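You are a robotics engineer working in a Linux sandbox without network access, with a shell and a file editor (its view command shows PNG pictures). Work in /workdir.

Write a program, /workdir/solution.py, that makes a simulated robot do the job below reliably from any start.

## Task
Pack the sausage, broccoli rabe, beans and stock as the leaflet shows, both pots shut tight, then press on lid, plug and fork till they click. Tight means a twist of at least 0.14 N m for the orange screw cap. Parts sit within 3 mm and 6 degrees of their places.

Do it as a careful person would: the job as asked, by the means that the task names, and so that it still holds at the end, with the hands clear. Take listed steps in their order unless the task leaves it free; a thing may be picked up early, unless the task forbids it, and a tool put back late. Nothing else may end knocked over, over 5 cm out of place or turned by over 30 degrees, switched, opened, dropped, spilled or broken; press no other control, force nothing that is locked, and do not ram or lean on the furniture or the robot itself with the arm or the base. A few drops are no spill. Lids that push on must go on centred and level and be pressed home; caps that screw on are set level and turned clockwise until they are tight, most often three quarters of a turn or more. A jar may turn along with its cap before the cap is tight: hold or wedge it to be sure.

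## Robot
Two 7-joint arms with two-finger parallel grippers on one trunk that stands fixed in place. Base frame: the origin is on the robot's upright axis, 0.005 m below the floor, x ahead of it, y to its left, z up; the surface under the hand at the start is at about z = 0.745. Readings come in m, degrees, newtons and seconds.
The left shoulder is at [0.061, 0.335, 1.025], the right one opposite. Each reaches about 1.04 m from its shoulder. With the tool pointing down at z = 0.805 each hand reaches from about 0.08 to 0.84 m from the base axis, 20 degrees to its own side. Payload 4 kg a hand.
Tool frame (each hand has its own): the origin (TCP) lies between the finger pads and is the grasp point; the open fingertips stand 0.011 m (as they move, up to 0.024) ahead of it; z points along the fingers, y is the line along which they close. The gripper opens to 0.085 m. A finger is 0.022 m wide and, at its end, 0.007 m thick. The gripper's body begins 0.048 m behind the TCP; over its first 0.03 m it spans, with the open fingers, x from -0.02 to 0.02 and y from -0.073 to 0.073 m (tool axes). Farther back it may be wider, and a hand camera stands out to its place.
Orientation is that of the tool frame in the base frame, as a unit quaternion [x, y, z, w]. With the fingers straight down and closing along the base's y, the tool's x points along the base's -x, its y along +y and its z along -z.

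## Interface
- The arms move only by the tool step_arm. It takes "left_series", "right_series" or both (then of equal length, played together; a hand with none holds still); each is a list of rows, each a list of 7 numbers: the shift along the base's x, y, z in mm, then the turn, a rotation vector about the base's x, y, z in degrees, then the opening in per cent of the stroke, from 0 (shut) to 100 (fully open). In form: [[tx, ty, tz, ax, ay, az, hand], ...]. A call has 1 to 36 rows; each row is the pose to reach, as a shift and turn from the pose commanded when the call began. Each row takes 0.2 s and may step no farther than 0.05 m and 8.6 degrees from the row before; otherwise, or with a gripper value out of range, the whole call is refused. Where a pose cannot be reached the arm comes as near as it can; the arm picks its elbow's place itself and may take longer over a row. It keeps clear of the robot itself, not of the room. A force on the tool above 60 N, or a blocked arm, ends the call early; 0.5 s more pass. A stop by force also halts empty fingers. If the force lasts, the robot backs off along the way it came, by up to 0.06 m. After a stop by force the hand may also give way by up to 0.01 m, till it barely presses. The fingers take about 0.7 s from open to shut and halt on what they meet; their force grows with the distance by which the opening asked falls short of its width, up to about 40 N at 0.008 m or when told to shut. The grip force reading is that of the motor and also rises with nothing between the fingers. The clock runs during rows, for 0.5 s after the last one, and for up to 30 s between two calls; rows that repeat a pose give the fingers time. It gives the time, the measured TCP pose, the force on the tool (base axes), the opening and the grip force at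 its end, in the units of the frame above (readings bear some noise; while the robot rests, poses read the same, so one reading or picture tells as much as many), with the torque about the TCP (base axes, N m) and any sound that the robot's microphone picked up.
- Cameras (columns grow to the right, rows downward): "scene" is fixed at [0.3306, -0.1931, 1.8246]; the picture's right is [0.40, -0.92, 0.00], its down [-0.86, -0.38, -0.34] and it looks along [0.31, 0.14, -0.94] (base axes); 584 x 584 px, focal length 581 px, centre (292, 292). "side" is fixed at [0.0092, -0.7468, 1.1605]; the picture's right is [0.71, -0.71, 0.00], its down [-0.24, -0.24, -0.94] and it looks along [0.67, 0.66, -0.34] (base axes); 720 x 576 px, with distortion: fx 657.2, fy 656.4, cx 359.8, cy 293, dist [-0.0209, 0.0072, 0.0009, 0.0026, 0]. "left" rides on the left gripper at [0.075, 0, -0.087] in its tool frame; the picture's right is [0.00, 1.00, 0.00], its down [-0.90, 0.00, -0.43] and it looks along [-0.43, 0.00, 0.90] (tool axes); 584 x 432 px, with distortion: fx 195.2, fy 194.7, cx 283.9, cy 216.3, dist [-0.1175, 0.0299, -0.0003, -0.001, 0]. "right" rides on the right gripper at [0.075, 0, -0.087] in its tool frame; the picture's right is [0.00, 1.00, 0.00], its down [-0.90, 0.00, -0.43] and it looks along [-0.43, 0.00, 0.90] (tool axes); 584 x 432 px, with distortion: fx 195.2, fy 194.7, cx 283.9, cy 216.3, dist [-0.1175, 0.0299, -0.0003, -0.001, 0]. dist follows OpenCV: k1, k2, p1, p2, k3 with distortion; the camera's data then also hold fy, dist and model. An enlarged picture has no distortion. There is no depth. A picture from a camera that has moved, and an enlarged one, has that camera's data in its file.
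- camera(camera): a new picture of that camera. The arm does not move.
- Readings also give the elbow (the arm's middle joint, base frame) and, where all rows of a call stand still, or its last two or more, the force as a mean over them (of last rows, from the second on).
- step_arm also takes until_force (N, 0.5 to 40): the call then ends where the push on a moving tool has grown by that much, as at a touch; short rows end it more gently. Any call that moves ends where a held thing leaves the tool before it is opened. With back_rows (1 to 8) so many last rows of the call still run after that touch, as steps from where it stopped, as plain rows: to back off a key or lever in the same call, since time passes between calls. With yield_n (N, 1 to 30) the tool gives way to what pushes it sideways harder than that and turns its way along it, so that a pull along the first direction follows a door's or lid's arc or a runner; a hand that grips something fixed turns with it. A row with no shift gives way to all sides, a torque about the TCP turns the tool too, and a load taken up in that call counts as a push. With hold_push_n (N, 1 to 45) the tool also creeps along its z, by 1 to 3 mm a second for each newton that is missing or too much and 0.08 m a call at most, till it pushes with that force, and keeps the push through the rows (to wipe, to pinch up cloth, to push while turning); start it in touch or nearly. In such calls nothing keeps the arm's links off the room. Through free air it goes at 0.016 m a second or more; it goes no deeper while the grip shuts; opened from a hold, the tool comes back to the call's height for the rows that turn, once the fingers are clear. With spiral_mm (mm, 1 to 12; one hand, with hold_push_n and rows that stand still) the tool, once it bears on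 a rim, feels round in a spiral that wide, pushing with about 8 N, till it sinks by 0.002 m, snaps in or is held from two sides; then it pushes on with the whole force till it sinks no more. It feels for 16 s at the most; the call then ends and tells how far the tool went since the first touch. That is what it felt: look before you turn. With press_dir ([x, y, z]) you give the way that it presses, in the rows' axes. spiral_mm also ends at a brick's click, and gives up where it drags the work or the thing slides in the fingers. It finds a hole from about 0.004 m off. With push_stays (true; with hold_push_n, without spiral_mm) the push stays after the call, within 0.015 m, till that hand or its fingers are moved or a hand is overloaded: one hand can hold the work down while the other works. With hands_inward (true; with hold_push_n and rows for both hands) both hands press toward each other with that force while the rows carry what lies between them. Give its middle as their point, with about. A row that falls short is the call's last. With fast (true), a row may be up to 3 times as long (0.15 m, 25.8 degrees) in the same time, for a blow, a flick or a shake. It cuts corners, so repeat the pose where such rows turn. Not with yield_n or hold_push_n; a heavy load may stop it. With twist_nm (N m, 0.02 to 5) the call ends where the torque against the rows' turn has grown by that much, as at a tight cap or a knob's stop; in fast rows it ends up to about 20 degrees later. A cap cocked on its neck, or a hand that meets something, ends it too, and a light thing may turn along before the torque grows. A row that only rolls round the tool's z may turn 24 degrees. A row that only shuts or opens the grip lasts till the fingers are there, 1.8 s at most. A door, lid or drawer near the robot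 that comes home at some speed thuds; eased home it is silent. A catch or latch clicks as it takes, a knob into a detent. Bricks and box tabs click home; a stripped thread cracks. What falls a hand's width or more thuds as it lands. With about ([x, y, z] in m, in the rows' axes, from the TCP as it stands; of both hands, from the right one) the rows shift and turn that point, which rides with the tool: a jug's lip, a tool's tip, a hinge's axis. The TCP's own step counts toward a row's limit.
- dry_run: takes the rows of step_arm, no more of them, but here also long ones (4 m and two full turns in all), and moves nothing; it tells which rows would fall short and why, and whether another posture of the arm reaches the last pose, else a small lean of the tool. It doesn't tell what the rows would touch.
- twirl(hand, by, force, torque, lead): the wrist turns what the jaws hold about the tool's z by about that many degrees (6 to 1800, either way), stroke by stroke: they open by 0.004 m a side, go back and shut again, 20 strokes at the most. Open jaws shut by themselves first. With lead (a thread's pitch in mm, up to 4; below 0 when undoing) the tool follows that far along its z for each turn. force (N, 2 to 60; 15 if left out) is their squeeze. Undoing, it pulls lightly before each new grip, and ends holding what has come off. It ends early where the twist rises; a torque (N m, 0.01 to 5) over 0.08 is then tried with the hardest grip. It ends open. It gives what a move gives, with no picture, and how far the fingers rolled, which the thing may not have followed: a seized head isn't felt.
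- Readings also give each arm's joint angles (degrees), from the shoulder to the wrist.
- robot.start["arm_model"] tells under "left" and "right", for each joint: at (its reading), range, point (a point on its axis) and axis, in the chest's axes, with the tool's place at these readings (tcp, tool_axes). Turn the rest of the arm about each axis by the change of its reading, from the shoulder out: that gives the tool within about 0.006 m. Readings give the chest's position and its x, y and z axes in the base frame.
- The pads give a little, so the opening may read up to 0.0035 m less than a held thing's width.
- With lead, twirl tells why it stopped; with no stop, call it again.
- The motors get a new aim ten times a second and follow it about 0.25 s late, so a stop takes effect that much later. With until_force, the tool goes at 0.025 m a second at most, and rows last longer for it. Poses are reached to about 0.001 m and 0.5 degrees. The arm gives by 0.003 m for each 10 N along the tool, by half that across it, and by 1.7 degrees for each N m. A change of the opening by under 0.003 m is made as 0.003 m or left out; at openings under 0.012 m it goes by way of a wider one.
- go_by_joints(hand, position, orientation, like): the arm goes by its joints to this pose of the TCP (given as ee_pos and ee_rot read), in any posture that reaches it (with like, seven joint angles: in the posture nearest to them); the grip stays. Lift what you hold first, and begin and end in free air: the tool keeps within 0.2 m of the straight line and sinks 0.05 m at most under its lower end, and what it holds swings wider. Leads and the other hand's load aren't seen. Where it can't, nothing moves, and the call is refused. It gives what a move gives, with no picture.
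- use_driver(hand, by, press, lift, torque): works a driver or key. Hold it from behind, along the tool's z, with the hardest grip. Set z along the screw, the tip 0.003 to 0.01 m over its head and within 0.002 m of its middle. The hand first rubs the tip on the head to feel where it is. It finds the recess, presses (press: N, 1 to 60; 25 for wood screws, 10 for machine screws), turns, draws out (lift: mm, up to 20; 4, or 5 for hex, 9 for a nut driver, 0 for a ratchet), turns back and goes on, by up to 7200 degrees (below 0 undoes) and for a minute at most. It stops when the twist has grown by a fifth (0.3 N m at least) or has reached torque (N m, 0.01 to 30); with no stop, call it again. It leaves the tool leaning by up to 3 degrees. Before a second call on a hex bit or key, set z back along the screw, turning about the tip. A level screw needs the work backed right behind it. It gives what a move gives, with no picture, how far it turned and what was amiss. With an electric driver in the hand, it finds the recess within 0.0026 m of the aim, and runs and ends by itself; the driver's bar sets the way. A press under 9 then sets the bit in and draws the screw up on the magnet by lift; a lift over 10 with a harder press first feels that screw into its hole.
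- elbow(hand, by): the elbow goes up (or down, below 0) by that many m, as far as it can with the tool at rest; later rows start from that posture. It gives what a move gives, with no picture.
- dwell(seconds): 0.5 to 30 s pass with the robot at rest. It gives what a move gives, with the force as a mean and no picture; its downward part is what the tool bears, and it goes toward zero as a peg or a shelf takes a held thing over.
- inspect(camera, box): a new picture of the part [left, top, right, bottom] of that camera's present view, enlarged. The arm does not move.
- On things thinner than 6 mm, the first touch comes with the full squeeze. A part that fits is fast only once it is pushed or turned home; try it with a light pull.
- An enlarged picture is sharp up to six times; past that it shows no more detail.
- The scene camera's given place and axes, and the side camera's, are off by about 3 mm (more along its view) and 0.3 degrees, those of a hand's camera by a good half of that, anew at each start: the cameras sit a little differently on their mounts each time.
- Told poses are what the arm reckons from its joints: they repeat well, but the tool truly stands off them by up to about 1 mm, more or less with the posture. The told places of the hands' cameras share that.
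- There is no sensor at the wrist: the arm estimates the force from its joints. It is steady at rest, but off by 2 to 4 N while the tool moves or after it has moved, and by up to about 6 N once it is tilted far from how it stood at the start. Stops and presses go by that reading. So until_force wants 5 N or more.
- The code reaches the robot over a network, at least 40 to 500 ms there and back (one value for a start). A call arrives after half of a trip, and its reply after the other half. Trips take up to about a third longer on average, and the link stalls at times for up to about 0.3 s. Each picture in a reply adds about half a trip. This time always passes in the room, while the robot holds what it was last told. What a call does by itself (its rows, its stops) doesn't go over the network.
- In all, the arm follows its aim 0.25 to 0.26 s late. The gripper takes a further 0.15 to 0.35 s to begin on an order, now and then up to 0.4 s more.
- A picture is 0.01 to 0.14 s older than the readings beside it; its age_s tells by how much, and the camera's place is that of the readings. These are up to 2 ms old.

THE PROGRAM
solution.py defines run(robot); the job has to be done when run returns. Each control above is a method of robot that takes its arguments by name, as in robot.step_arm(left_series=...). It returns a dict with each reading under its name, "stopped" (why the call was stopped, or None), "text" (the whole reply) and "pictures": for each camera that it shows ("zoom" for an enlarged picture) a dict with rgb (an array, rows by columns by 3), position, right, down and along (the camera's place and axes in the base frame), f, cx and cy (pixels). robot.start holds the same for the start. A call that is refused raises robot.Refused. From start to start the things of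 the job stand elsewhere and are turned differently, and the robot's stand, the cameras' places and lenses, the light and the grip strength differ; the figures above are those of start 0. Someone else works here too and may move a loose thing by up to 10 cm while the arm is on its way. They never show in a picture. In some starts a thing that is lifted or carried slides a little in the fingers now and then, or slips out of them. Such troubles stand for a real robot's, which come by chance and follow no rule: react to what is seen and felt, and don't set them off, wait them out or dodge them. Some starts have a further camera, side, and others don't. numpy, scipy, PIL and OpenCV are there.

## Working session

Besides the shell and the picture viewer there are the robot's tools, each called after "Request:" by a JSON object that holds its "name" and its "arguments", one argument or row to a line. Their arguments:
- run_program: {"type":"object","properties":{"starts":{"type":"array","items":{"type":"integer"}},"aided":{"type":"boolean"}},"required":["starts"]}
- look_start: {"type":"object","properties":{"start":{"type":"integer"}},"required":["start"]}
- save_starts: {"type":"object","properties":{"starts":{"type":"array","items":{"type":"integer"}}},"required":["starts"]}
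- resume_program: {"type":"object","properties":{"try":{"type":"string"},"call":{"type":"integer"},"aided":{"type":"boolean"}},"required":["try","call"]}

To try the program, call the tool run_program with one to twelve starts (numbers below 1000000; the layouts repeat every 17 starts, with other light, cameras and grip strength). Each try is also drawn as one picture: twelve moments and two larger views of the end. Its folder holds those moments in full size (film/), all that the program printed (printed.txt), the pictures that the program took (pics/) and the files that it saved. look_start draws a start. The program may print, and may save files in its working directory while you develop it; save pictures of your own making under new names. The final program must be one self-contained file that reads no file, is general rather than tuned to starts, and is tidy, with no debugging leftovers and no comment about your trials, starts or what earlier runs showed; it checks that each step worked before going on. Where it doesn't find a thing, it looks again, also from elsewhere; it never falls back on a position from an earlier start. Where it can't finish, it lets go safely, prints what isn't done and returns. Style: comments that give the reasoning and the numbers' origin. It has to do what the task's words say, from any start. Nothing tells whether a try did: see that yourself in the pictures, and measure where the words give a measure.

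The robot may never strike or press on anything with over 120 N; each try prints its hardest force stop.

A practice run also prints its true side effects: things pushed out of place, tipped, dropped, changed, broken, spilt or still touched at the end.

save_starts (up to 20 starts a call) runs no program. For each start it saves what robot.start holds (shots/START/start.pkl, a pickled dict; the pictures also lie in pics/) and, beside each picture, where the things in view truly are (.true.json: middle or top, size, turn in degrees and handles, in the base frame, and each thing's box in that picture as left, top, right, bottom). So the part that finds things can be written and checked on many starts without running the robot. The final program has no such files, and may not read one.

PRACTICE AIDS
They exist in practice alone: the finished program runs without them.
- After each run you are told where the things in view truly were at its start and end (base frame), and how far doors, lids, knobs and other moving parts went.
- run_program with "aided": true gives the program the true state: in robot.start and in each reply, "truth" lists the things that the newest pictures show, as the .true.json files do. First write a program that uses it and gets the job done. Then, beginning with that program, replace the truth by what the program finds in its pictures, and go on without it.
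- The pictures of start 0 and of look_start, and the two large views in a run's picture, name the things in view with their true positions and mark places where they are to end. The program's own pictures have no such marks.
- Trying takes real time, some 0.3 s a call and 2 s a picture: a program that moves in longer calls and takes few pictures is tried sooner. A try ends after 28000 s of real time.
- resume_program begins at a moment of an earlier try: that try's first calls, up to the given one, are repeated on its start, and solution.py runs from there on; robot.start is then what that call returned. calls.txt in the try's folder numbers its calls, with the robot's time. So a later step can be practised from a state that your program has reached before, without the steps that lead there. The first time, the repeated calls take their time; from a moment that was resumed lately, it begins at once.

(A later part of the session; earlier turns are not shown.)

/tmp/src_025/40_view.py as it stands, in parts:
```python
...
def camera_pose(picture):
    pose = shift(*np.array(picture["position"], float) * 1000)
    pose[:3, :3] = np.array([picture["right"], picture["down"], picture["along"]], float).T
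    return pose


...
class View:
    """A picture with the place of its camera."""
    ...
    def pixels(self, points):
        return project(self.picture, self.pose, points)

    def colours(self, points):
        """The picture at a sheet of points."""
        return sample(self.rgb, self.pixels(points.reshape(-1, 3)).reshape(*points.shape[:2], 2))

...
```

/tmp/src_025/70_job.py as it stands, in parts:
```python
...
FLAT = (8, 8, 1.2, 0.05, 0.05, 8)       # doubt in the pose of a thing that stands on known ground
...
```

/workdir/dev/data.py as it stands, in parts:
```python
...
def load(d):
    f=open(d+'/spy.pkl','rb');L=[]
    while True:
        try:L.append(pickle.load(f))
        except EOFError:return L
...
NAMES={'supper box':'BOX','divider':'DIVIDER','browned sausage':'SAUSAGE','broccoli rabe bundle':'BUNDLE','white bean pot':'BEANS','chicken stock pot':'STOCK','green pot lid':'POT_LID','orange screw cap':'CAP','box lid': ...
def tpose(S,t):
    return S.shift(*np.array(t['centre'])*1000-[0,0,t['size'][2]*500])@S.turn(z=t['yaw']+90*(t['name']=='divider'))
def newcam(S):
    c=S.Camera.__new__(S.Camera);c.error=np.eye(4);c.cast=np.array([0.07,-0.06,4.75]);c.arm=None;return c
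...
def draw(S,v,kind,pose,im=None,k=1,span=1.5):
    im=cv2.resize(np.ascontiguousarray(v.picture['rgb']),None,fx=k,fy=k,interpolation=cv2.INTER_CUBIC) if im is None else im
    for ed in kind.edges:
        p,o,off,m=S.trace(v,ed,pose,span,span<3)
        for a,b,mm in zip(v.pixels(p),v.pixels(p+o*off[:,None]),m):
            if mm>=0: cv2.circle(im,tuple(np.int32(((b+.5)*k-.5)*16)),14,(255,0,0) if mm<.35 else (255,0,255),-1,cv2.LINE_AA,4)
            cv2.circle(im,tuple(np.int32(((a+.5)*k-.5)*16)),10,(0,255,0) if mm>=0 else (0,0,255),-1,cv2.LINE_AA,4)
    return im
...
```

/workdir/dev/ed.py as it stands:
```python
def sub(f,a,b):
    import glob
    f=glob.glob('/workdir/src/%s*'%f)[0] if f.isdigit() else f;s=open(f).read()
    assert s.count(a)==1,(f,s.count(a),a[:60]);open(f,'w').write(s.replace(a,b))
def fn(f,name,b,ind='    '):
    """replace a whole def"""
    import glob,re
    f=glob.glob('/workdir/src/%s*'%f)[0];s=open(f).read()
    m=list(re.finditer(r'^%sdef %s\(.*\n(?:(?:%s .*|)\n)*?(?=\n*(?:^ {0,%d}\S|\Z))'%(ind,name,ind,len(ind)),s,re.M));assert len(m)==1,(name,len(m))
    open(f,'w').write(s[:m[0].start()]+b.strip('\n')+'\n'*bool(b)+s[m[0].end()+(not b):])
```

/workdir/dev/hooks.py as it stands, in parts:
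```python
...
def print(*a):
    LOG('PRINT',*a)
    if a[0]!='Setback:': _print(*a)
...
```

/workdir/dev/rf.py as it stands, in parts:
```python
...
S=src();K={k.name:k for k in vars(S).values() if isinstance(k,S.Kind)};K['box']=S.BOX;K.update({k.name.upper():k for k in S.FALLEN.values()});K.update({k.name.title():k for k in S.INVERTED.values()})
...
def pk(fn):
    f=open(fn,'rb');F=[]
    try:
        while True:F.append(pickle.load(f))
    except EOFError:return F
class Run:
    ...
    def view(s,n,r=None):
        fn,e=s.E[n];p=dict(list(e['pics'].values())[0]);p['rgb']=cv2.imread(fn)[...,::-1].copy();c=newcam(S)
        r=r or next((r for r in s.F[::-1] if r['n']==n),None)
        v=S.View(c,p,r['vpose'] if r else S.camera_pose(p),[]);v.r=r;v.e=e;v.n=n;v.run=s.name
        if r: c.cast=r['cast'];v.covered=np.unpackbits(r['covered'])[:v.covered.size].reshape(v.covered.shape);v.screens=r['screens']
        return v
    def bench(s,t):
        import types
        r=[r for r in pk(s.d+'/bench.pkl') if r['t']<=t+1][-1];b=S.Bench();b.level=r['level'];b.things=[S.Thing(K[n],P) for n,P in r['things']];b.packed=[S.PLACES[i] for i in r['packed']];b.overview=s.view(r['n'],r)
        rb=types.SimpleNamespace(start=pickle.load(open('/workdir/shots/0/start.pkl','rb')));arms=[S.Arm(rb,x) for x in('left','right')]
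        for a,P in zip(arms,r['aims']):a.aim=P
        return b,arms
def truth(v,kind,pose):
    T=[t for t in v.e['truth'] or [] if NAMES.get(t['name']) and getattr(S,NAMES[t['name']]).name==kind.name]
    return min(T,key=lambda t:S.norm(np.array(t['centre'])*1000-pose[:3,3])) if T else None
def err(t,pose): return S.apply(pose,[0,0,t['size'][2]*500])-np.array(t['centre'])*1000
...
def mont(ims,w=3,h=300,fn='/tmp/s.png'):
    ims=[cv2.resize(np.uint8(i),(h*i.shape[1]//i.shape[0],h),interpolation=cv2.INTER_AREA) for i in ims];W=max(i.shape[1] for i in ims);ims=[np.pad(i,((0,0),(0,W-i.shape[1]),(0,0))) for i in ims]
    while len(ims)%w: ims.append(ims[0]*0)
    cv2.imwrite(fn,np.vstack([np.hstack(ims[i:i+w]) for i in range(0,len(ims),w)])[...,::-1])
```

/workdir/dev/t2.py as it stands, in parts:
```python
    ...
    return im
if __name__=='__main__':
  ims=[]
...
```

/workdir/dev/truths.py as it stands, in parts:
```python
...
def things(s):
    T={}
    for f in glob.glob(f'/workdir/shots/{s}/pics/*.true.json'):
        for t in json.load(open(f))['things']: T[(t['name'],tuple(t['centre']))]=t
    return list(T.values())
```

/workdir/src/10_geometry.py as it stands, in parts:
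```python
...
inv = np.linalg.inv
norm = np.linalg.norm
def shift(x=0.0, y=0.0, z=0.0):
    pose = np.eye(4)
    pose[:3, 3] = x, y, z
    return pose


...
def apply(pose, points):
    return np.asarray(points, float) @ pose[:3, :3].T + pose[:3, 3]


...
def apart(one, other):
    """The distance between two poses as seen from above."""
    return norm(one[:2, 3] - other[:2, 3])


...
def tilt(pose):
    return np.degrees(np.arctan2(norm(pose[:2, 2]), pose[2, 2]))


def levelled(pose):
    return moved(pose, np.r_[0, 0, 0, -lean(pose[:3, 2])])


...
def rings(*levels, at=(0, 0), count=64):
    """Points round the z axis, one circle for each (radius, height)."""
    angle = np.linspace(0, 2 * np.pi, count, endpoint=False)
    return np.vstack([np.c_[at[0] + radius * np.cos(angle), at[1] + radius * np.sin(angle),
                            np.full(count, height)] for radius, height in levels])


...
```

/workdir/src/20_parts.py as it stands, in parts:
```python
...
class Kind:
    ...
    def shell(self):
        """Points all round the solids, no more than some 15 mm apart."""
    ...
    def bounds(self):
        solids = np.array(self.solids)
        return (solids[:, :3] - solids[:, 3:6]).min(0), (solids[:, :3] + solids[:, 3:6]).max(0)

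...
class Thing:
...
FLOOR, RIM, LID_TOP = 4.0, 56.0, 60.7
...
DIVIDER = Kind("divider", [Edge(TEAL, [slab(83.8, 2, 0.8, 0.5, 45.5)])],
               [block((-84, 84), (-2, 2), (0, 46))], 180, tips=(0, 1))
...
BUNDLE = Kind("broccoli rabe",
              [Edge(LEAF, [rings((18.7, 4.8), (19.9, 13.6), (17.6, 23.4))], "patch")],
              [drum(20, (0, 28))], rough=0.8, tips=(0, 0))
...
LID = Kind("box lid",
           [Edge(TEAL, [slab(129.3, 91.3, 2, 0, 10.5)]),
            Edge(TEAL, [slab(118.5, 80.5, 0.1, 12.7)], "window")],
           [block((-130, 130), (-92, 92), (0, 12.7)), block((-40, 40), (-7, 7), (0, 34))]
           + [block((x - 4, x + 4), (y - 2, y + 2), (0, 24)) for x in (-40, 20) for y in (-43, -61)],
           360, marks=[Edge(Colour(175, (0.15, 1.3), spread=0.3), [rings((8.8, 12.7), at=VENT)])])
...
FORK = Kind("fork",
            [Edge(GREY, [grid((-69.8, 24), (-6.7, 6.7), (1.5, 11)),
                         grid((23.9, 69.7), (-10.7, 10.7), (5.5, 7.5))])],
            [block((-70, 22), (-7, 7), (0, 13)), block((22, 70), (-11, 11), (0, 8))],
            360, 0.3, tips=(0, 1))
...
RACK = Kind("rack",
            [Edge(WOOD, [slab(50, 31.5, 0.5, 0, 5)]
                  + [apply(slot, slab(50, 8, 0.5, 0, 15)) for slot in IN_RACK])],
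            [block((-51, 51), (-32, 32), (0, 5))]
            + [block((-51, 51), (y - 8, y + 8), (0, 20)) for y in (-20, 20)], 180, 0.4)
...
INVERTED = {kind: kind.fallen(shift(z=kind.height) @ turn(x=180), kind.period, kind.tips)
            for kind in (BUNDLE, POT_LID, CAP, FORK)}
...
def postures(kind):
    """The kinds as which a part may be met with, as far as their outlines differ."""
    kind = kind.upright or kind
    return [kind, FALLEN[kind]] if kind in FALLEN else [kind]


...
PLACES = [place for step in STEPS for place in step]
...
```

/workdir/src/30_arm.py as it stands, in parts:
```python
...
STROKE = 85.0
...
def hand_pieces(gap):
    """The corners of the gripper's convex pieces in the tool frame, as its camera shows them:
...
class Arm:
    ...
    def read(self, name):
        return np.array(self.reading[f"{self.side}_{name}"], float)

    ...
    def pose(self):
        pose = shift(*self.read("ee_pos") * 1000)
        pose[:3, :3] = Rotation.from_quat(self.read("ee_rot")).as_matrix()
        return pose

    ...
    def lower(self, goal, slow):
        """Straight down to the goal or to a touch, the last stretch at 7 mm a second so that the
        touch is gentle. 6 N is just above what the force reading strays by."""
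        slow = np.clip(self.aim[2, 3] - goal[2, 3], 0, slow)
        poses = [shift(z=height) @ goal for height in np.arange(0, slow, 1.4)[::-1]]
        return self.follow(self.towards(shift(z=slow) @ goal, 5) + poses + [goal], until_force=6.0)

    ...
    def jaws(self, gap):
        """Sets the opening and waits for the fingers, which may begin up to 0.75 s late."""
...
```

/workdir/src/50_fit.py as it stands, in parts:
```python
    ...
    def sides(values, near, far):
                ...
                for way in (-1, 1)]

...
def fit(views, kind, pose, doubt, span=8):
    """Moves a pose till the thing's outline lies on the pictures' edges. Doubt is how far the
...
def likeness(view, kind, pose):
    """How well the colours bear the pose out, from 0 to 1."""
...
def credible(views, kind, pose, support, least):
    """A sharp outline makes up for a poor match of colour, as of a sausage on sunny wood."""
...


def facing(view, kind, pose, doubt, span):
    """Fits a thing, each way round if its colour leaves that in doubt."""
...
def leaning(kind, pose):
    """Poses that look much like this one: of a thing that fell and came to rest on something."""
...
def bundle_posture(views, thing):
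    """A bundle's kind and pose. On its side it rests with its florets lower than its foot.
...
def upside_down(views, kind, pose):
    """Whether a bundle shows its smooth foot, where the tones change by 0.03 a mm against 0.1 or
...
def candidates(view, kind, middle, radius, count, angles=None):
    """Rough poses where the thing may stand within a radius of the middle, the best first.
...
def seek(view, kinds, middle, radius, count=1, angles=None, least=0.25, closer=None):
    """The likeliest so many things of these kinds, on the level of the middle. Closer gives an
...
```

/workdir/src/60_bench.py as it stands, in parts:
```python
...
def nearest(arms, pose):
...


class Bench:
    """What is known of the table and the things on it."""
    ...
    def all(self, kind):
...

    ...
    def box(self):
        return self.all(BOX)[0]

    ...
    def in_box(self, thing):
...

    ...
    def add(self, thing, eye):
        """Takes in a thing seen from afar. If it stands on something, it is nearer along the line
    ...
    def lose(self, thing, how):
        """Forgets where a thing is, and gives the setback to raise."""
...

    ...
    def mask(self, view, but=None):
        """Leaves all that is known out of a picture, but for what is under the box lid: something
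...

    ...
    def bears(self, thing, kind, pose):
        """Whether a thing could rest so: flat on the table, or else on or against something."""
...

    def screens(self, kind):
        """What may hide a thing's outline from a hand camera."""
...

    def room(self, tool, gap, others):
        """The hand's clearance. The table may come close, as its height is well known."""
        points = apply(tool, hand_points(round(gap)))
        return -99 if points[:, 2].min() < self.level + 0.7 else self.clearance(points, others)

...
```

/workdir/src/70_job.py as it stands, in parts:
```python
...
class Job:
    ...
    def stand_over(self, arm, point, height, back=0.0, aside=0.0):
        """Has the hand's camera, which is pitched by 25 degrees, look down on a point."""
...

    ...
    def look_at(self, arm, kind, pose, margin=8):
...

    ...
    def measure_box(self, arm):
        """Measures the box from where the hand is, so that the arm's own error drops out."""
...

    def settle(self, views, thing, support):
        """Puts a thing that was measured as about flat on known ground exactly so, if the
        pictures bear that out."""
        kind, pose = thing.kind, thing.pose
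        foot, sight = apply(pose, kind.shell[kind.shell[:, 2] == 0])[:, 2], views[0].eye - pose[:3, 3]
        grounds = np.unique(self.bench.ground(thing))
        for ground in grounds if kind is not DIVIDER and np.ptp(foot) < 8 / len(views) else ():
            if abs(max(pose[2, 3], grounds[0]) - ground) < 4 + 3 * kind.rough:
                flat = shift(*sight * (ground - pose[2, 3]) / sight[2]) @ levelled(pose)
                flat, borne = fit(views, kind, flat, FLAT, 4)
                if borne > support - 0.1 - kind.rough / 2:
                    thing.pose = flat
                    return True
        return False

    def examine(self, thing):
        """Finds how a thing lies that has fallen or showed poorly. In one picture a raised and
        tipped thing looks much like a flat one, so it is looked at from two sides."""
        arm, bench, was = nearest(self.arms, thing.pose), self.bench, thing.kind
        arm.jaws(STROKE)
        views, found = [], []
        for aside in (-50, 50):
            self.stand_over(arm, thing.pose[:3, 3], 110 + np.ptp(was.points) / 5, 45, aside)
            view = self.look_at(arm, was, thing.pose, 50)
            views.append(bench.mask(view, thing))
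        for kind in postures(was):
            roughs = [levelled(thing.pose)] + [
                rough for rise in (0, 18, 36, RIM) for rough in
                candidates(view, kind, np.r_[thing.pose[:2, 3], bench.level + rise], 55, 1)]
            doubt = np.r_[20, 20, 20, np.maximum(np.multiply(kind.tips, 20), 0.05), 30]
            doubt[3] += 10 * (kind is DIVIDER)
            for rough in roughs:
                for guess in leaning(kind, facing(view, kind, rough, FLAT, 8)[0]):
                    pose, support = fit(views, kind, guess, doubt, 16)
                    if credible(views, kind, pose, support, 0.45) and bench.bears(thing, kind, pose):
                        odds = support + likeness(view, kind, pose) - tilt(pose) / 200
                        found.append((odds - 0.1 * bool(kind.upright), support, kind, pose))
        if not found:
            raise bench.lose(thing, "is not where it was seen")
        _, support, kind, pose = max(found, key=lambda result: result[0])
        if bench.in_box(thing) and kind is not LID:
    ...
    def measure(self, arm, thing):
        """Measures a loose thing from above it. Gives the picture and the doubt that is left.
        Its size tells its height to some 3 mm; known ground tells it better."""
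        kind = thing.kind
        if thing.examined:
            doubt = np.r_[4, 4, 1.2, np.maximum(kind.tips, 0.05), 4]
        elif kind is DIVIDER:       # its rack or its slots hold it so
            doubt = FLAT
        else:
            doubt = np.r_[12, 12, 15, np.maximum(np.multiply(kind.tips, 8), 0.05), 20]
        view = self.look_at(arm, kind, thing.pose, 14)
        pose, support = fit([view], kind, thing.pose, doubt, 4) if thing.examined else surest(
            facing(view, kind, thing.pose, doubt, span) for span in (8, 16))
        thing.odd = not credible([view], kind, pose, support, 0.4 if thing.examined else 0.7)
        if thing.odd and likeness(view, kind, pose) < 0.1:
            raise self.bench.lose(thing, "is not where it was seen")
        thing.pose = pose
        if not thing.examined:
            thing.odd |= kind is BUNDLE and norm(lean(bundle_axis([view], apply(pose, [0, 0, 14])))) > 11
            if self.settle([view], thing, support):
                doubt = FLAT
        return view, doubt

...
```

View /tmp/s.png

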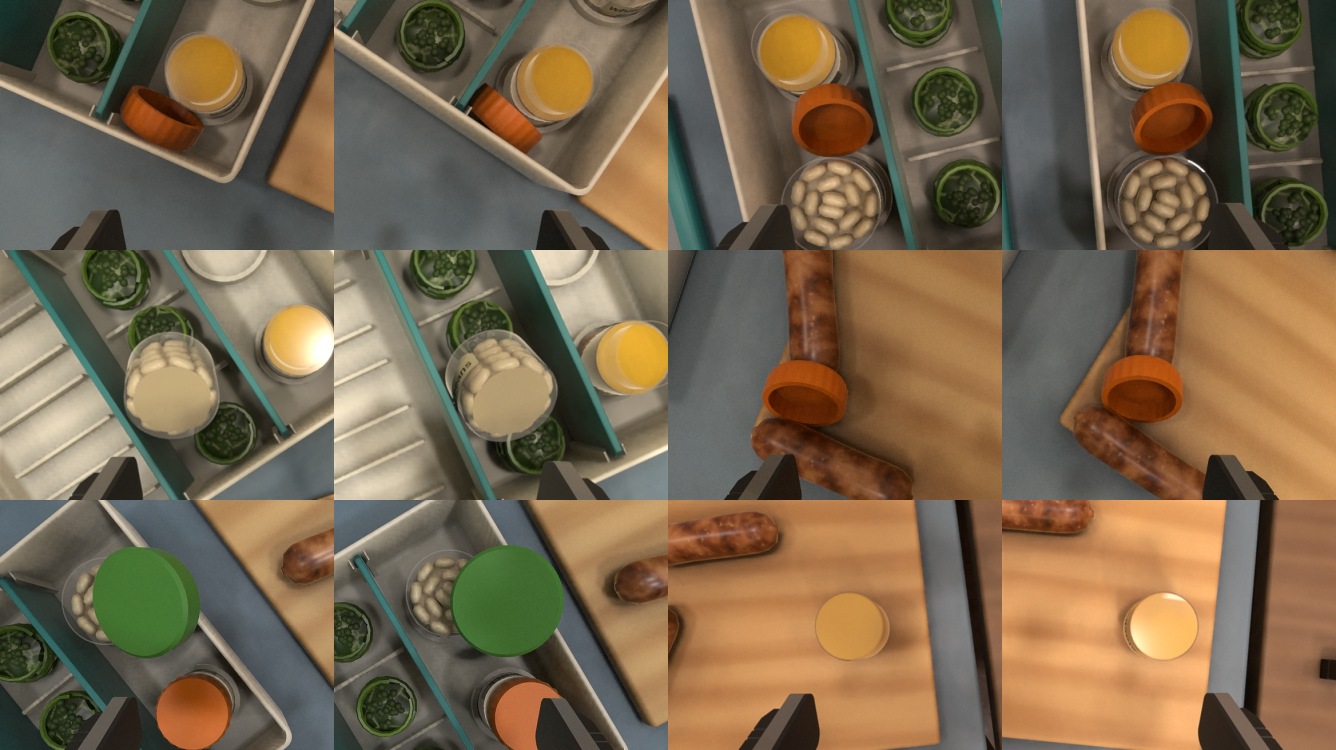

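```bash
cd /workdir/dev && cat data.py | head -60; cat > mkex.py <<'E'
"""collects all examine calls into /workdir/tmp/ex.pkl"""
from rf import *
out=[];seen=set()
for d in sorted(glob.glob('/workdir/runs/0*')):
    if not os.path.exists(d+'/bench.pkl') or int(os.path.basename(d)[:3])<26: continue
    R=Run(d);B=pk(d+'/bench.pkl')
    for n in sorted({r['n'] for r in R.F if r['tag']=='examine'}):
        rs=[r for r in R.F if r['n']==n];r=rs[0];name=r['kind'].lower()
        if n not in R.E: continue
        v=R.view(n,r);m=max(k for k in R.E if k<n);t=v.e['reading']['time_s']
        fn,e=R.E[m];p=list(e['pics'].values())[0];u=R.view(m,dict(r,vpose=S.camera_pose(p)@S.inv(S.camera_pose(v.picture))@v.pose))
        T=truth(v,K[name],r['guess'])
        if T and S.norm(err(T,r['guess'])[:2])>65: T=None
        key=(R.name,name,T and (T['tilt']//4,tuple(np.int32(np.array(T['centre'])*125))) or tuple(np.int32(r['guess'][:2,3]/30)))
        if key in seen: continue
        seen.add(key);b=([b for b in B if t-1<=b['t']<t+40] or [b for b in B if b['t']<t][::-1] or B)[0];vs=[]
        for w,k in((u,m),(v,n)):
            fn,e=R.E[k];side=e['args']['camera'];rd=e['reading'];P=S.shift(*np.array(rd[side+'_ee_pos'])*1000);P[:3,:3]=S.Rotation.from_quat(rd[side+'_ee_rot']).as_matrix()
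            vs.append(dict(fn=fn,pic={a:x for a,x in w.picture.items() if a!='rgb'},tool=P,cast=r['cast']))
        E=S.inv(vs[1]['tool'])@v.pose@S.inv(S.camera_pose(v.picture))@vs[1]['tool']
        for w in vs: w['pose']=w['tool']@E@S.inv(w['tool'])@S.camera_pose(w['pic'])
        out.append(dict(run=R.name.replace('_start','/'),t=t,name=name,guess=r['guess'],T=T,all=v.e['truth'],views=vs,level=b['level'],things=b['things'],packed=b['packed']))
pickle.dump(out,open('/workdir/tmp/ex.pkl','wb'))
import collections;print(collections.Counter((o['name'],bool(o['T'])) for o in out))
E
OMP_NUM_THREADS=1 python mkex.py
```

```text
import pickle,glob,cv2,numpy as np,os,types
def load(d):
    f=open(d+'/spy.pkl','rb');L=[]
    while True:
        try:L.append(pickle.load(f))
        except EOFError:return L
def pics(d,pat=''):
    files=sorted((f for f in glob.glob(d+'/pics/*.png') if not os.path.basename(f).startswith('000_')),key=lambda f:int(os.path.basename(f).split('_')[0]))
    for fn,e in zip(files,[e for e in load(d) if e['pics']]):
        if pat in str(e['tag']):
            p=list(e['pics'].values())[0];p['rgb']=cv2.imread(fn)[...,::-1].copy();e['pic']=p;e['file']=fn;e['cam']=e['args']['camera'];yield e
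def src(*skip):
    import sys
    m=types.ModuleType('sol');sys.modules['sol']=m
    for f in sorted(glob.glob('/workdir/src/*.py')):
        if not any(s in f for s in skip): exec(compile(open(f).read(),f,'exec'),m.__dict__)
    return m
def tool(S,e,side=None):
    r=e['reading'];side=side or e['cam'];T=S.shift(*np.array(r[side+'_ee_pos'])*1000);T[:3,:3]=S.Rotation.from_quat(r[side+'_ee_rot']).as_matrix();return T,r[side+'_finger_gap']*1000
def view(S,e,cam=None):
    cam=cam or types.SimpleNamespace(offset=np.zeros(3),table_colour=None)
    if e['cam']=='scene': return S.View(cam,e['pic'],S.shift(*cam.offset)@S.camera_pose(e['pic']),[])
    T,g=tool(S,e);return S.View(cam,e['pic'],S.shift(*T[:3,:3]@cam.offset)@S.camera_pose(e['pic']),[S.apply(T,p) for p in S.hand_pieces(g)])
NAMES={'supper box':'BOX','divider':'DIVIDER','browned sausage':'SAUSAGE','broccoli rabe bundle':'BUNDLE','white bean pot':'BEANS','chicken stock pot':'STOCK','green pot lid':'POT_LID','orange screw cap':'CAP','box lid':'LID','vent plug':'PLUG','travel fork':'FORK'}
def tpose(S,t):
    return S.shift(*np.array(t['centre'])*1000-[0,0,t['size'][2]*500])@S.turn(z=t['yaw']+90*(t['name']=='divider'))
def newcam(S):
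    c=S.Camera.__new__(S.Camera);c.error=np.eye(4);c.cast=np.array([0.07,-0.06,4.75]);c.arm=None;return c
def view(S,e,cam=None):
    cam=cam or newcam(S)
    if e['cam']=='scene': return S.View(cam,e['pic'],cam.error@S.camera_pose(e['pic']),[])
    T,g=tool(S,e);return S.View(cam,e['pic'],T@cam.error@S.inv(T)@S.camera_pose(e['pic']),[S.apply(T,p) for p in S.hand_pieces(g)])
def draw(S,v,kind,pose,im=None,k=1,span=1.5):
    im=cv2.resize(np.ascontiguousarray(v.picture['rgb']),None,fx=k,fy=k,interpolation=cv2.INTER_CUBIC) if im is None else im
    for ed in kind.edges:
        p,o,off,m=S.trace(v,ed,pose,span,span<3)
        for a,b,mm in zip(v.pixels(p),v.pixels(p+o*off[:,None]),m):
            if mm>=0: cv2.circle(im,tuple(np.int32(((b+.5)*k-.5)*16)),14,(255,0,0) if mm<.35 else (255,0,255),-1,cv2.LINE_AA,4)
            cv2.circle(im,tuple(np.int32(((a+.5)*k-.5)*16)),10,(0,255,0) if mm>=0 else (0,0,255),-1,cv2.LINE_AA,4)
    return im
def calibrated(S,d,verbose=False,gapidx=2):
    L=list(pics(d));C={}
    for name in('scene','left','right'):
        c=C[name]=newcam(S);E=[e for e in L if e['cam']==name];c.balance(view(S,E[0],c))
        if name=='scene':continue
        eb=[e for e in E if e['tag']=='wide supper box'][0];B=tpose(S,[t for t in eb['truth'] if t['name']=='supper box'][0])
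        ef=[e for e in E if e['tag']=='finger'][gapidx];T,g=tool(S,ef);Tb,_=tool(S,eb)
        pads=S.Kind('pads',[S.Edge(S.Colour(300,(-1,1),(-9,-.1),2),[S.apply(S.shift(z=S.tip_ahead(g)+PAD[2]-15)@S.turn(x=90),S.slab(11,15,PAD[0],s*(g/2+PAD[1]),s*(g/2+7.5))) for s in(1,-1)])],[])
        for it in range(2):
            v=view(S,ef,c);v.covered[:]=0;P,sup=S.fit([v],pads,T,[5,5,5,.01,.01,.2],8)
            c.error=S.inv(P)@T@c.error;c.im=draw(S,v,pads,P,k=1.6)
            v=view(S,eb,c);Q,sb=S.fit([v],S.BOX,B,[9,9,9,.3,.3,5],8)
            if it==0: c.error=S.inv(Tb)@S.moved(Tb,np.r_[0,0,0,-S.lean(Q[:3,2])])@c.error
        c.err=Tb[:3,:3].T@S.between(B,Q)[:3];c.yaw=S.between(B,Q)[5]
        if verbose: print(d[-3:],name,'g %.2f'%g,S.between(np.eye(4),c.error).round(2),round(sup,2),'box',S.between(B,Q).round(2),round(sb,2))
    return L,C
PAD=[3.5,0,-0.2]
def mapimg(S,b,extra=(),k=.5):
    im=np.full((int(950*k),int(1500*k),3),255,np.uint8);f=lambda p:np.int32(np.c_[(750-p[:,1])*k,(1100-p[:,0])*k])
    for y in(330,-330): cv2.polylines(im,[f(S.rings((715,0),at=(60,y),count=200))],True,(150,150,255))
Counter({('broccoli rabe', True): 98, ('divider', True): 91, ('sausage', True): 31, ('orange cap', True): 22, ('bean pot', True): 15, ('green lid', True): 14, ('sausage', False): 14, ('stock pot', True): 11, ('orange cap', False): 8, ('box lid', True): 6, ('bean pot', False): 5, ('fork', True): 5, ('plug', True): 5, ('green lid', False): 3, ('divider', False): 1, ('fork', False): 1})
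```

```bash
cd /workdir/dev && python - <<'E'
from ed import *
s=open('/workdir/src/70_job.py').read()
fn('70','settle','')
fn('70','examine','''
    def examine(self, thing):
        """Finds how a thing lies that has fallen or showed poorly. In one picture a raised and
        tipped thing looks much like a flat one, so it is looked at from two sides."""
        arm, bench, views = nearest(self.arms, thing.pose), self.bench, []
        arm.jaws(STROKE)
        for aside in (-50, 50):
            self.stand_over(arm, thing.pose[:3, 3], 110 + np.ptp(thing.kind.points) / 5, 45, aside)
            views.append(self.look_at(arm, thing.kind, thing.pose, 50))
        if bench.in_box(thing) and thing.kind is not LID:
            self.measure_box(arm)
        for rack in bench.all(RACK):        # it may have been pushed
            if apart(rack.pose, thing.pose) < 120:
                view = bench.mask(self.look_at(arm, RACK, rack.pose, 50))
                seen = seek(view, [RACK], rack.pose[:3, 3], 60, least=0.45)
                rack.pose = seen[0].pose if seen else rack.pose
        bench.recognise(views, thing)
''')
sub('70','if self.settle([view], thing, support):','if self.bench.settle([view], thing, support):')
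sub('60','''    def room(self, tool, gap, others):''','''    def settle(self, views, thing, support):
        """Puts a thing that was measured as about flat on known ground exactly so, if the
        pictures bear that out."""
        kind, pose = thing.kind, thing.pose
        foot, sight = apply(pose, kind.shell[kind.shell[:, 2] == 0])[:, 2], views[0].eye - pose[:3, 3]
        grounds = np.unique(self.ground(thing))
        for ground in grounds if kind is not DIVIDER and np.ptp(foot) < 8 / len(views) else ():
            if abs(max(pose[2, 3], grounds[0]) - ground) < 4 + 3 * kind.rough:
                flat = shift(*sight * (ground - pose[2, 3]) / sight[2]) @ levelled(pose)
                flat, borne = fit(views, kind, flat, FLAT, 4)
                if borne > support - 0.1 - kind.rough / 2:
                    thing.pose = flat
                    return True
        return False

    def recognise(self, views, thing):
        """Finds how a thing lies, in pictures from two sides."""
        was, found = thing.kind, []
        for view in views:
            self.mask(view, thing)
        for kind in postures(was):
            roughs = [levelled(thing.pose)] + [
                rough for rise in (0, 18, 36, RIM) for rough in
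                candidates(view, kind, np.r_[thing.pose[:2, 3], self.level + rise], 55, 1)]
            doubt = np.r_[20, 20, 20, np.maximum(np.multiply(kind.tips, 20), 0.05), 30]
            doubt[3] += 10 * (kind is DIVIDER)
            for rough in roughs:
                for guess in leaning(kind, facing(view, kind, rough, FLAT, 8)[0]):
                    pose, support = fit(views, kind, guess, doubt, 16)
                    if credible(views, kind, pose, support, 0.45) and self.bears(thing, kind, pose):
                        odds = support + likeness(view, kind, pose) - tilt(pose) / 200
                        found.append((odds - 0.1 * bool(kind.upright), support, kind, pose))
        if not found:
            raise self.lose(thing, "is not where it was seen")
        _, support, kind, pose = max(found, key=lambda result: result[0])
        thing.kind, thing.pose, thing.odd, thing.examined = kind, pose, False, True
        if kind in postures(BUNDLE):
            thing.kind, thing.pose = bundle_posture(views, thing)
        if any(thing.kind.tips) or tilt(thing.pose) < 0.5:
            self.settle(views, thing, support)
        if thing.kind in INVERTED and (
                was is INVERTED[FORK] or upside_down(views, thing.kind, thing.pose)):
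            thing.kind = INVERTED[thing.kind]

    def room(self, tool, gap, others):''')
E
cat > rec.py <<'E'
"""rec.py names [run filter]: Bench.recognise on the recorded pairs"""
from rf import *
import time
X=pickle.load(open('/workdir/tmp/ex.pkl','rb'))
def nm(k): return k.name.title() if k in S.INVERTED.values() else k.name.upper() if k.upright else k.name
def setup(o):
    b=S.Bench();b.level=o['level'];k=K[o['name']];b.packed=[S.PLACES[i] for i in o['packed']]
    b.things=[S.Thing(K[n],P) for n,P in o['things'] if not(n.lower()==o['name'] and S.apart(P,o['guess'])<35)]
    for t in o['all'] or []:
        if t['name']=='supper box' and S.apart(tpose(S,t),b.box.pose)>3: b.box.pose=tpose(S,t)
    if o['run'][:3]>='031':
        b.packed=[p for p in b.packed if p.kind not in(S.SAUSAGE,S.BUNDLE) or any(NAMES.get(t['name']) and getattr(S,NAMES[t['name']]) is p.kind and S.apart(tpose(S,t),b.box.pose@p.pose)<9 for t in o['all'])]
    th=S.Thing(k,o['guess']);b.things.append(th);vs=[]
    for w in o['views']:
        c=newcam(S);c.cast=w['cast'];v=S.View(c,dict(w['pic'],rgb=cv2.imread(w['fn'])[...,::-1].copy()),w['pose'],[S.apply(w['tool'],x) for x in S.hand_pieces(85)]);v.screens=b.screens(k);vs.append(v)
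    return b,th,vs
def part(th): return (th.kind.upright,th.pose@th.kind.rest) if th.kind.upright else (th.kind,th.pose)
def one(i):
    o=X[i];b,th,vs=setup(o);t0=time.time();T=o['T']
    try: b.recognise(vs,th)
    except S.Setback: return i,bool(T),'lost (%s)'%(T and T['tilt']),None,time.time()-t0
    k,P=part(th);e=S.norm(err(T,P)) if T else 99;t=S.tilt(P);tt=T['tilt'] if T else -1;d=abs(t-tt)
    if k in(S.DIVIDER,S.FORK): d=min(d,abs(180-t-tt))
    if k is S.SAUSAGE: d=0
    if k is S.BUNDLE: d=max(d-18,0)
    return i,e>(4.5 if k is S.BUNDLE else 3.5) or d>6,'%s z%.0f e%.0f t%.0f/%d'%(nm(th.kind)[:3],th.pose[2,3]-b.level,e,t,tt),(nm(th.kind),th.pose),time.time()-t0
def pic(i,r):
    b,th,vs=setup(X[i]);o=[]
    for v in vs:
        im=draw(S,v,K[r[0]],r[1]) if r else v.picture['rgb'].copy();T=X[i]['T'];C=np.array(T['centre'])*1000 if T else th.pose[:3,3]
        h=(np.ptp(th.kind.points)*.6+15)*v.picture['f']/S.norm(v.eye-C);im=cv2.resize(cv2.getRectSubPix(im,(int(2*h),)*2,tuple(map(float,v.pixels(C[None])[0]))),(200,200),interpolation=cv2.INTER_AREA);cv2.putText(im,str(i),(2,14),0,.5,(255,255,0),1);o.append(im)
    return o
if __name__=='__main__':
    import multiprocessing as mp
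    a=sys.argv[1].split(',');I=[i for i,o in enumerate(X) if any(o['name'].startswith(n) or n==str(i) for n in a) and o['run'].startswith(tuple(sys.argv[2:]) or '')]
    R=mp.Pool(2).map(one,I,1);ims=[]
    for i,bad,s,r,t in R:
        if bad or str(i) in a: print(i,X[i]['run'],s,end=' | ');ims+=pic(i,r)
    print('\nbad',sum(r[1] for r in R),'of',len(R),'cpu %.1f'%np.mean([r[4] for r in R]))
    if ims: mont(ims[:32],8,160)
E
export OMP_NUM_THREADS=1; python rec.py ora,gre; python rec.py bea,sto; python rec.py plu,for,box; python rec.py sau
```

```text
36 026/13 ora z51 e0 t3/11 | 71 026/3 Ora z16 e5 t176/180 | 72 026/3 lost (180) | 84 026/6 Gre z11 e4 t180/163 | 85 026/6 Gre z9 e2 t170/162 | 92 026/9 lost (180) | 106 027/204 gre z13 e2 t6/0 | 252 031/0 ora z9 e1 t19/27 | 253 031/0 ora z26 e5 t2/102 | 254 031/0 ora z23 e3 t1/102 | 255 031/0 ora z26 e5 t4/102 | 256 031/0 ora z22 e2 t4/102 | 257 031/0 ora z24 e2 t13/101 | 265 031/1 Gre z16 e4 t156/180 | 278 031/11 gre z52 e1 t3/23 | 294 031/4 ora z19 e3 t1/132 | 295 031/4 ora z18 e2 t9/135 | 296 031/4 lost (137) | 298 031/4 Ora z21 e99 t163/-1 | 299 031/4 Ora z21 e99 t172/-1 | 300 031/4 Ora z17 e99 t171/-1 | 301 031/4 Ora z11 e99 t161/-1 | 302 031/4 Ora z9 e99 t170/-1 | 303 031/4 Ora z14 e99 t180/-1 | 315 031/6 ora z8 e1 t8/28 | 321 031/7 ora z23 e3 t11/126 | 322 031/7 Gre z3 e99 t178/-1 | 323 031/7 ora z27 e99 t1/-1 | 324 031/7 ora z28 e99 t35/-1 | 325 031/7 ora z-1 e1 t9/0 | 
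bad 30 of 47 cpu 1.9
56 026/2 STO z2 e16 t82/90 | 59 026/2 STO z-0 e13 t91/90 | 60 026/2 STO z-0 e12 t91/90 | 291 031/3 STO z25 e8 t119/180 | 305 031/5 bea z25 e7 t14/146 | 306 031/5 bea z19 e2 t18/142 | 307 031/5 bea z19 e1 t20/143 | 
bad 7 of 31 cpu 4.0
45 026/14 lost (0) | 
bad 1 of 17 cpu 3.2
52 026/2 sau z5 e8 t0/171 | 114 027/207 sau z28 e99 t1/-1 | 
bad 2 of 45 cpu 1.0
```

```bash
cd /workdir/dev && export OMP_NUM_THREADS=1; cat > a.py <<'E'
from rec import *
ims=[]
for i in (36,252,315,325,71,72,92,294,106,278,84,265,56,59,291,305): ims+=pic(i,None)
mont(ims,8,200)
E
python a.py
```

```text
(no output)
```

View /tmp/s.png

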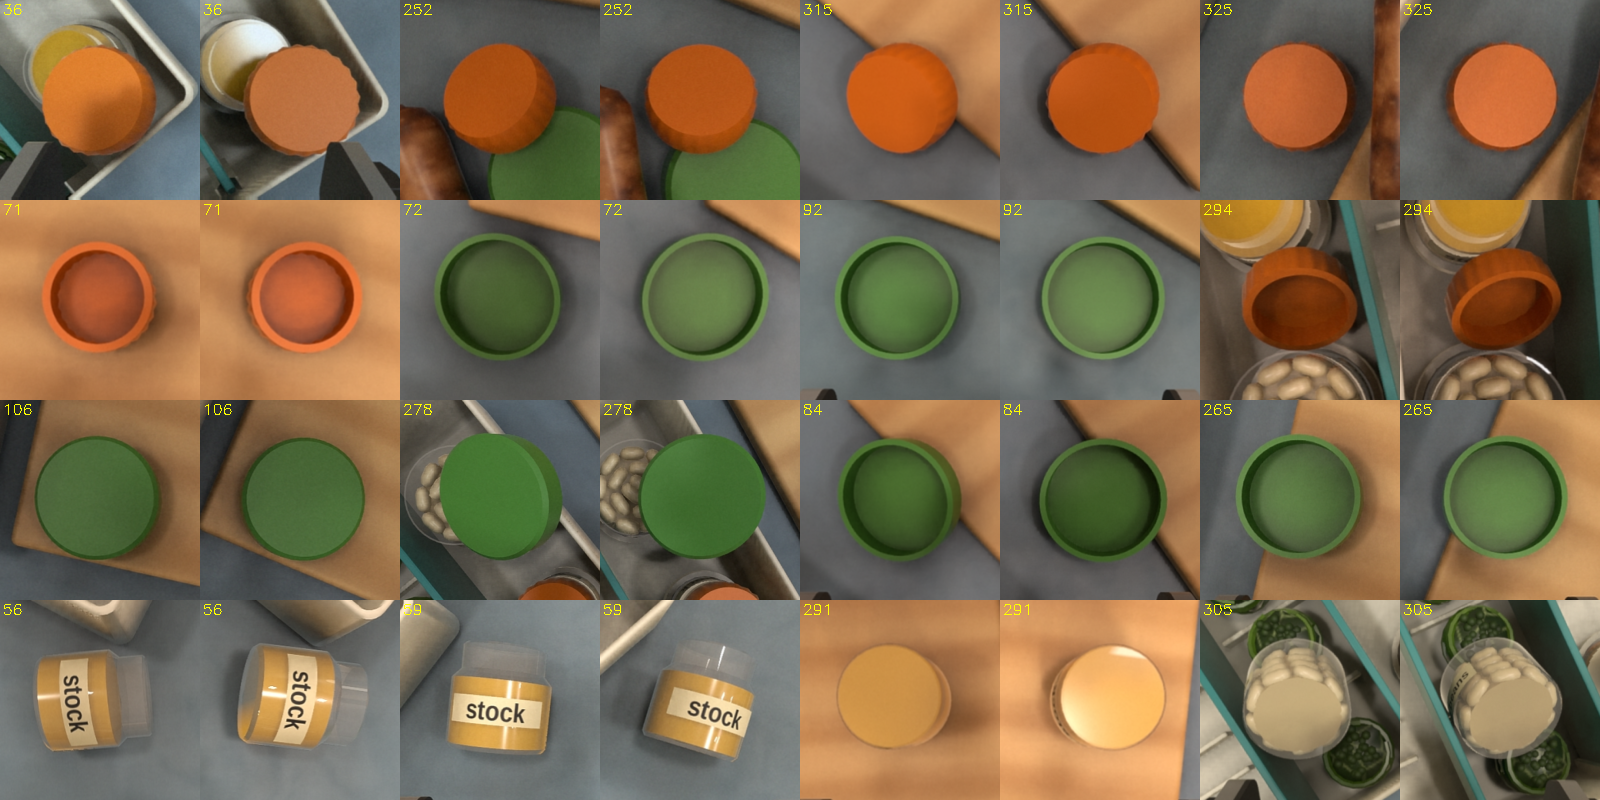

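```bash
cd /workdir && rm -rf tmp/src_031 && cp -r src tmp/src_031 && cd dev && export OMP_NUM_THREADS=1; cat > a.py <<'E'
from rec import *
# radial profiles of the brightness change on the near face of flat-lying caps and lids
for i,o in enumerate(X):
    if o['name'] in('orange cap','green lid') and o['T'] and o['T']['tilt'] in(0,180) and (o['T']['tilt'] or i%3==0):
        b,th,vs=setup(o);k=th.kind;P,s=S.fit(vs,k,tpose(S,o['T']),(5,5,.3,.01,.01,.01),4);R=k.bounds[1][0];rs=np.arange(R-6,R+.6,.2)
        c=np.mean([np.median(S.norm(np.gradient(v.colours(S.apply(P,S.rings(*[(r,15) for r in rs])).reshape(len(rs),-1,3)),axis=0),axis=2),axis=1) for v in vs],axis=0)
        print(i,k.name,o['T']['tilt'],[(round(rs[j],1),round(float(c[j]),1)) for j in range(1,len(c)-1) if c[j]>max(c[j-1],c[j+1],1.5)])
E
python a.py | sed 's/np.float64//g'
```

```text
71 orange cap 180 [((15.6), 1.9), ((17.8), 17.6), ((21.2), 9.3)]
72 green lid 180 [((23.3), 1.5), ((25.5), 9.2), ((25.9), 10.1), ((28.7), 5.5)]
73 orange cap 180 [((16.2), 3.4), ((16.8), 5.4), ((19.4), 7.1)]
92 green lid 180 [((22.7), 1.7), ((25.5), 14.0), ((28.7), 7.5)]
94 orange cap 180 [((15.8), 3.9), ((16.6), 4.8), ((17.8), 2.1), ((19.6), 14.4)]
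117 orange cap 0 [((19.6), 22.3)]
264 orange cap 0 [((19.6), 22.4), ((20.4), 10.4)]
265 green lid 180 [((23.3), 2.2), ((25.3), 6.8), ((26.3), 3.9), ((27.3), 4.5), ((27.9), 4.2)]
270 green lid 0 [((26.5), 8.4), ((27.9), 6.9)]
282 green lid 0 [((26.5), 9.6), ((28.1), 9.9)]
```

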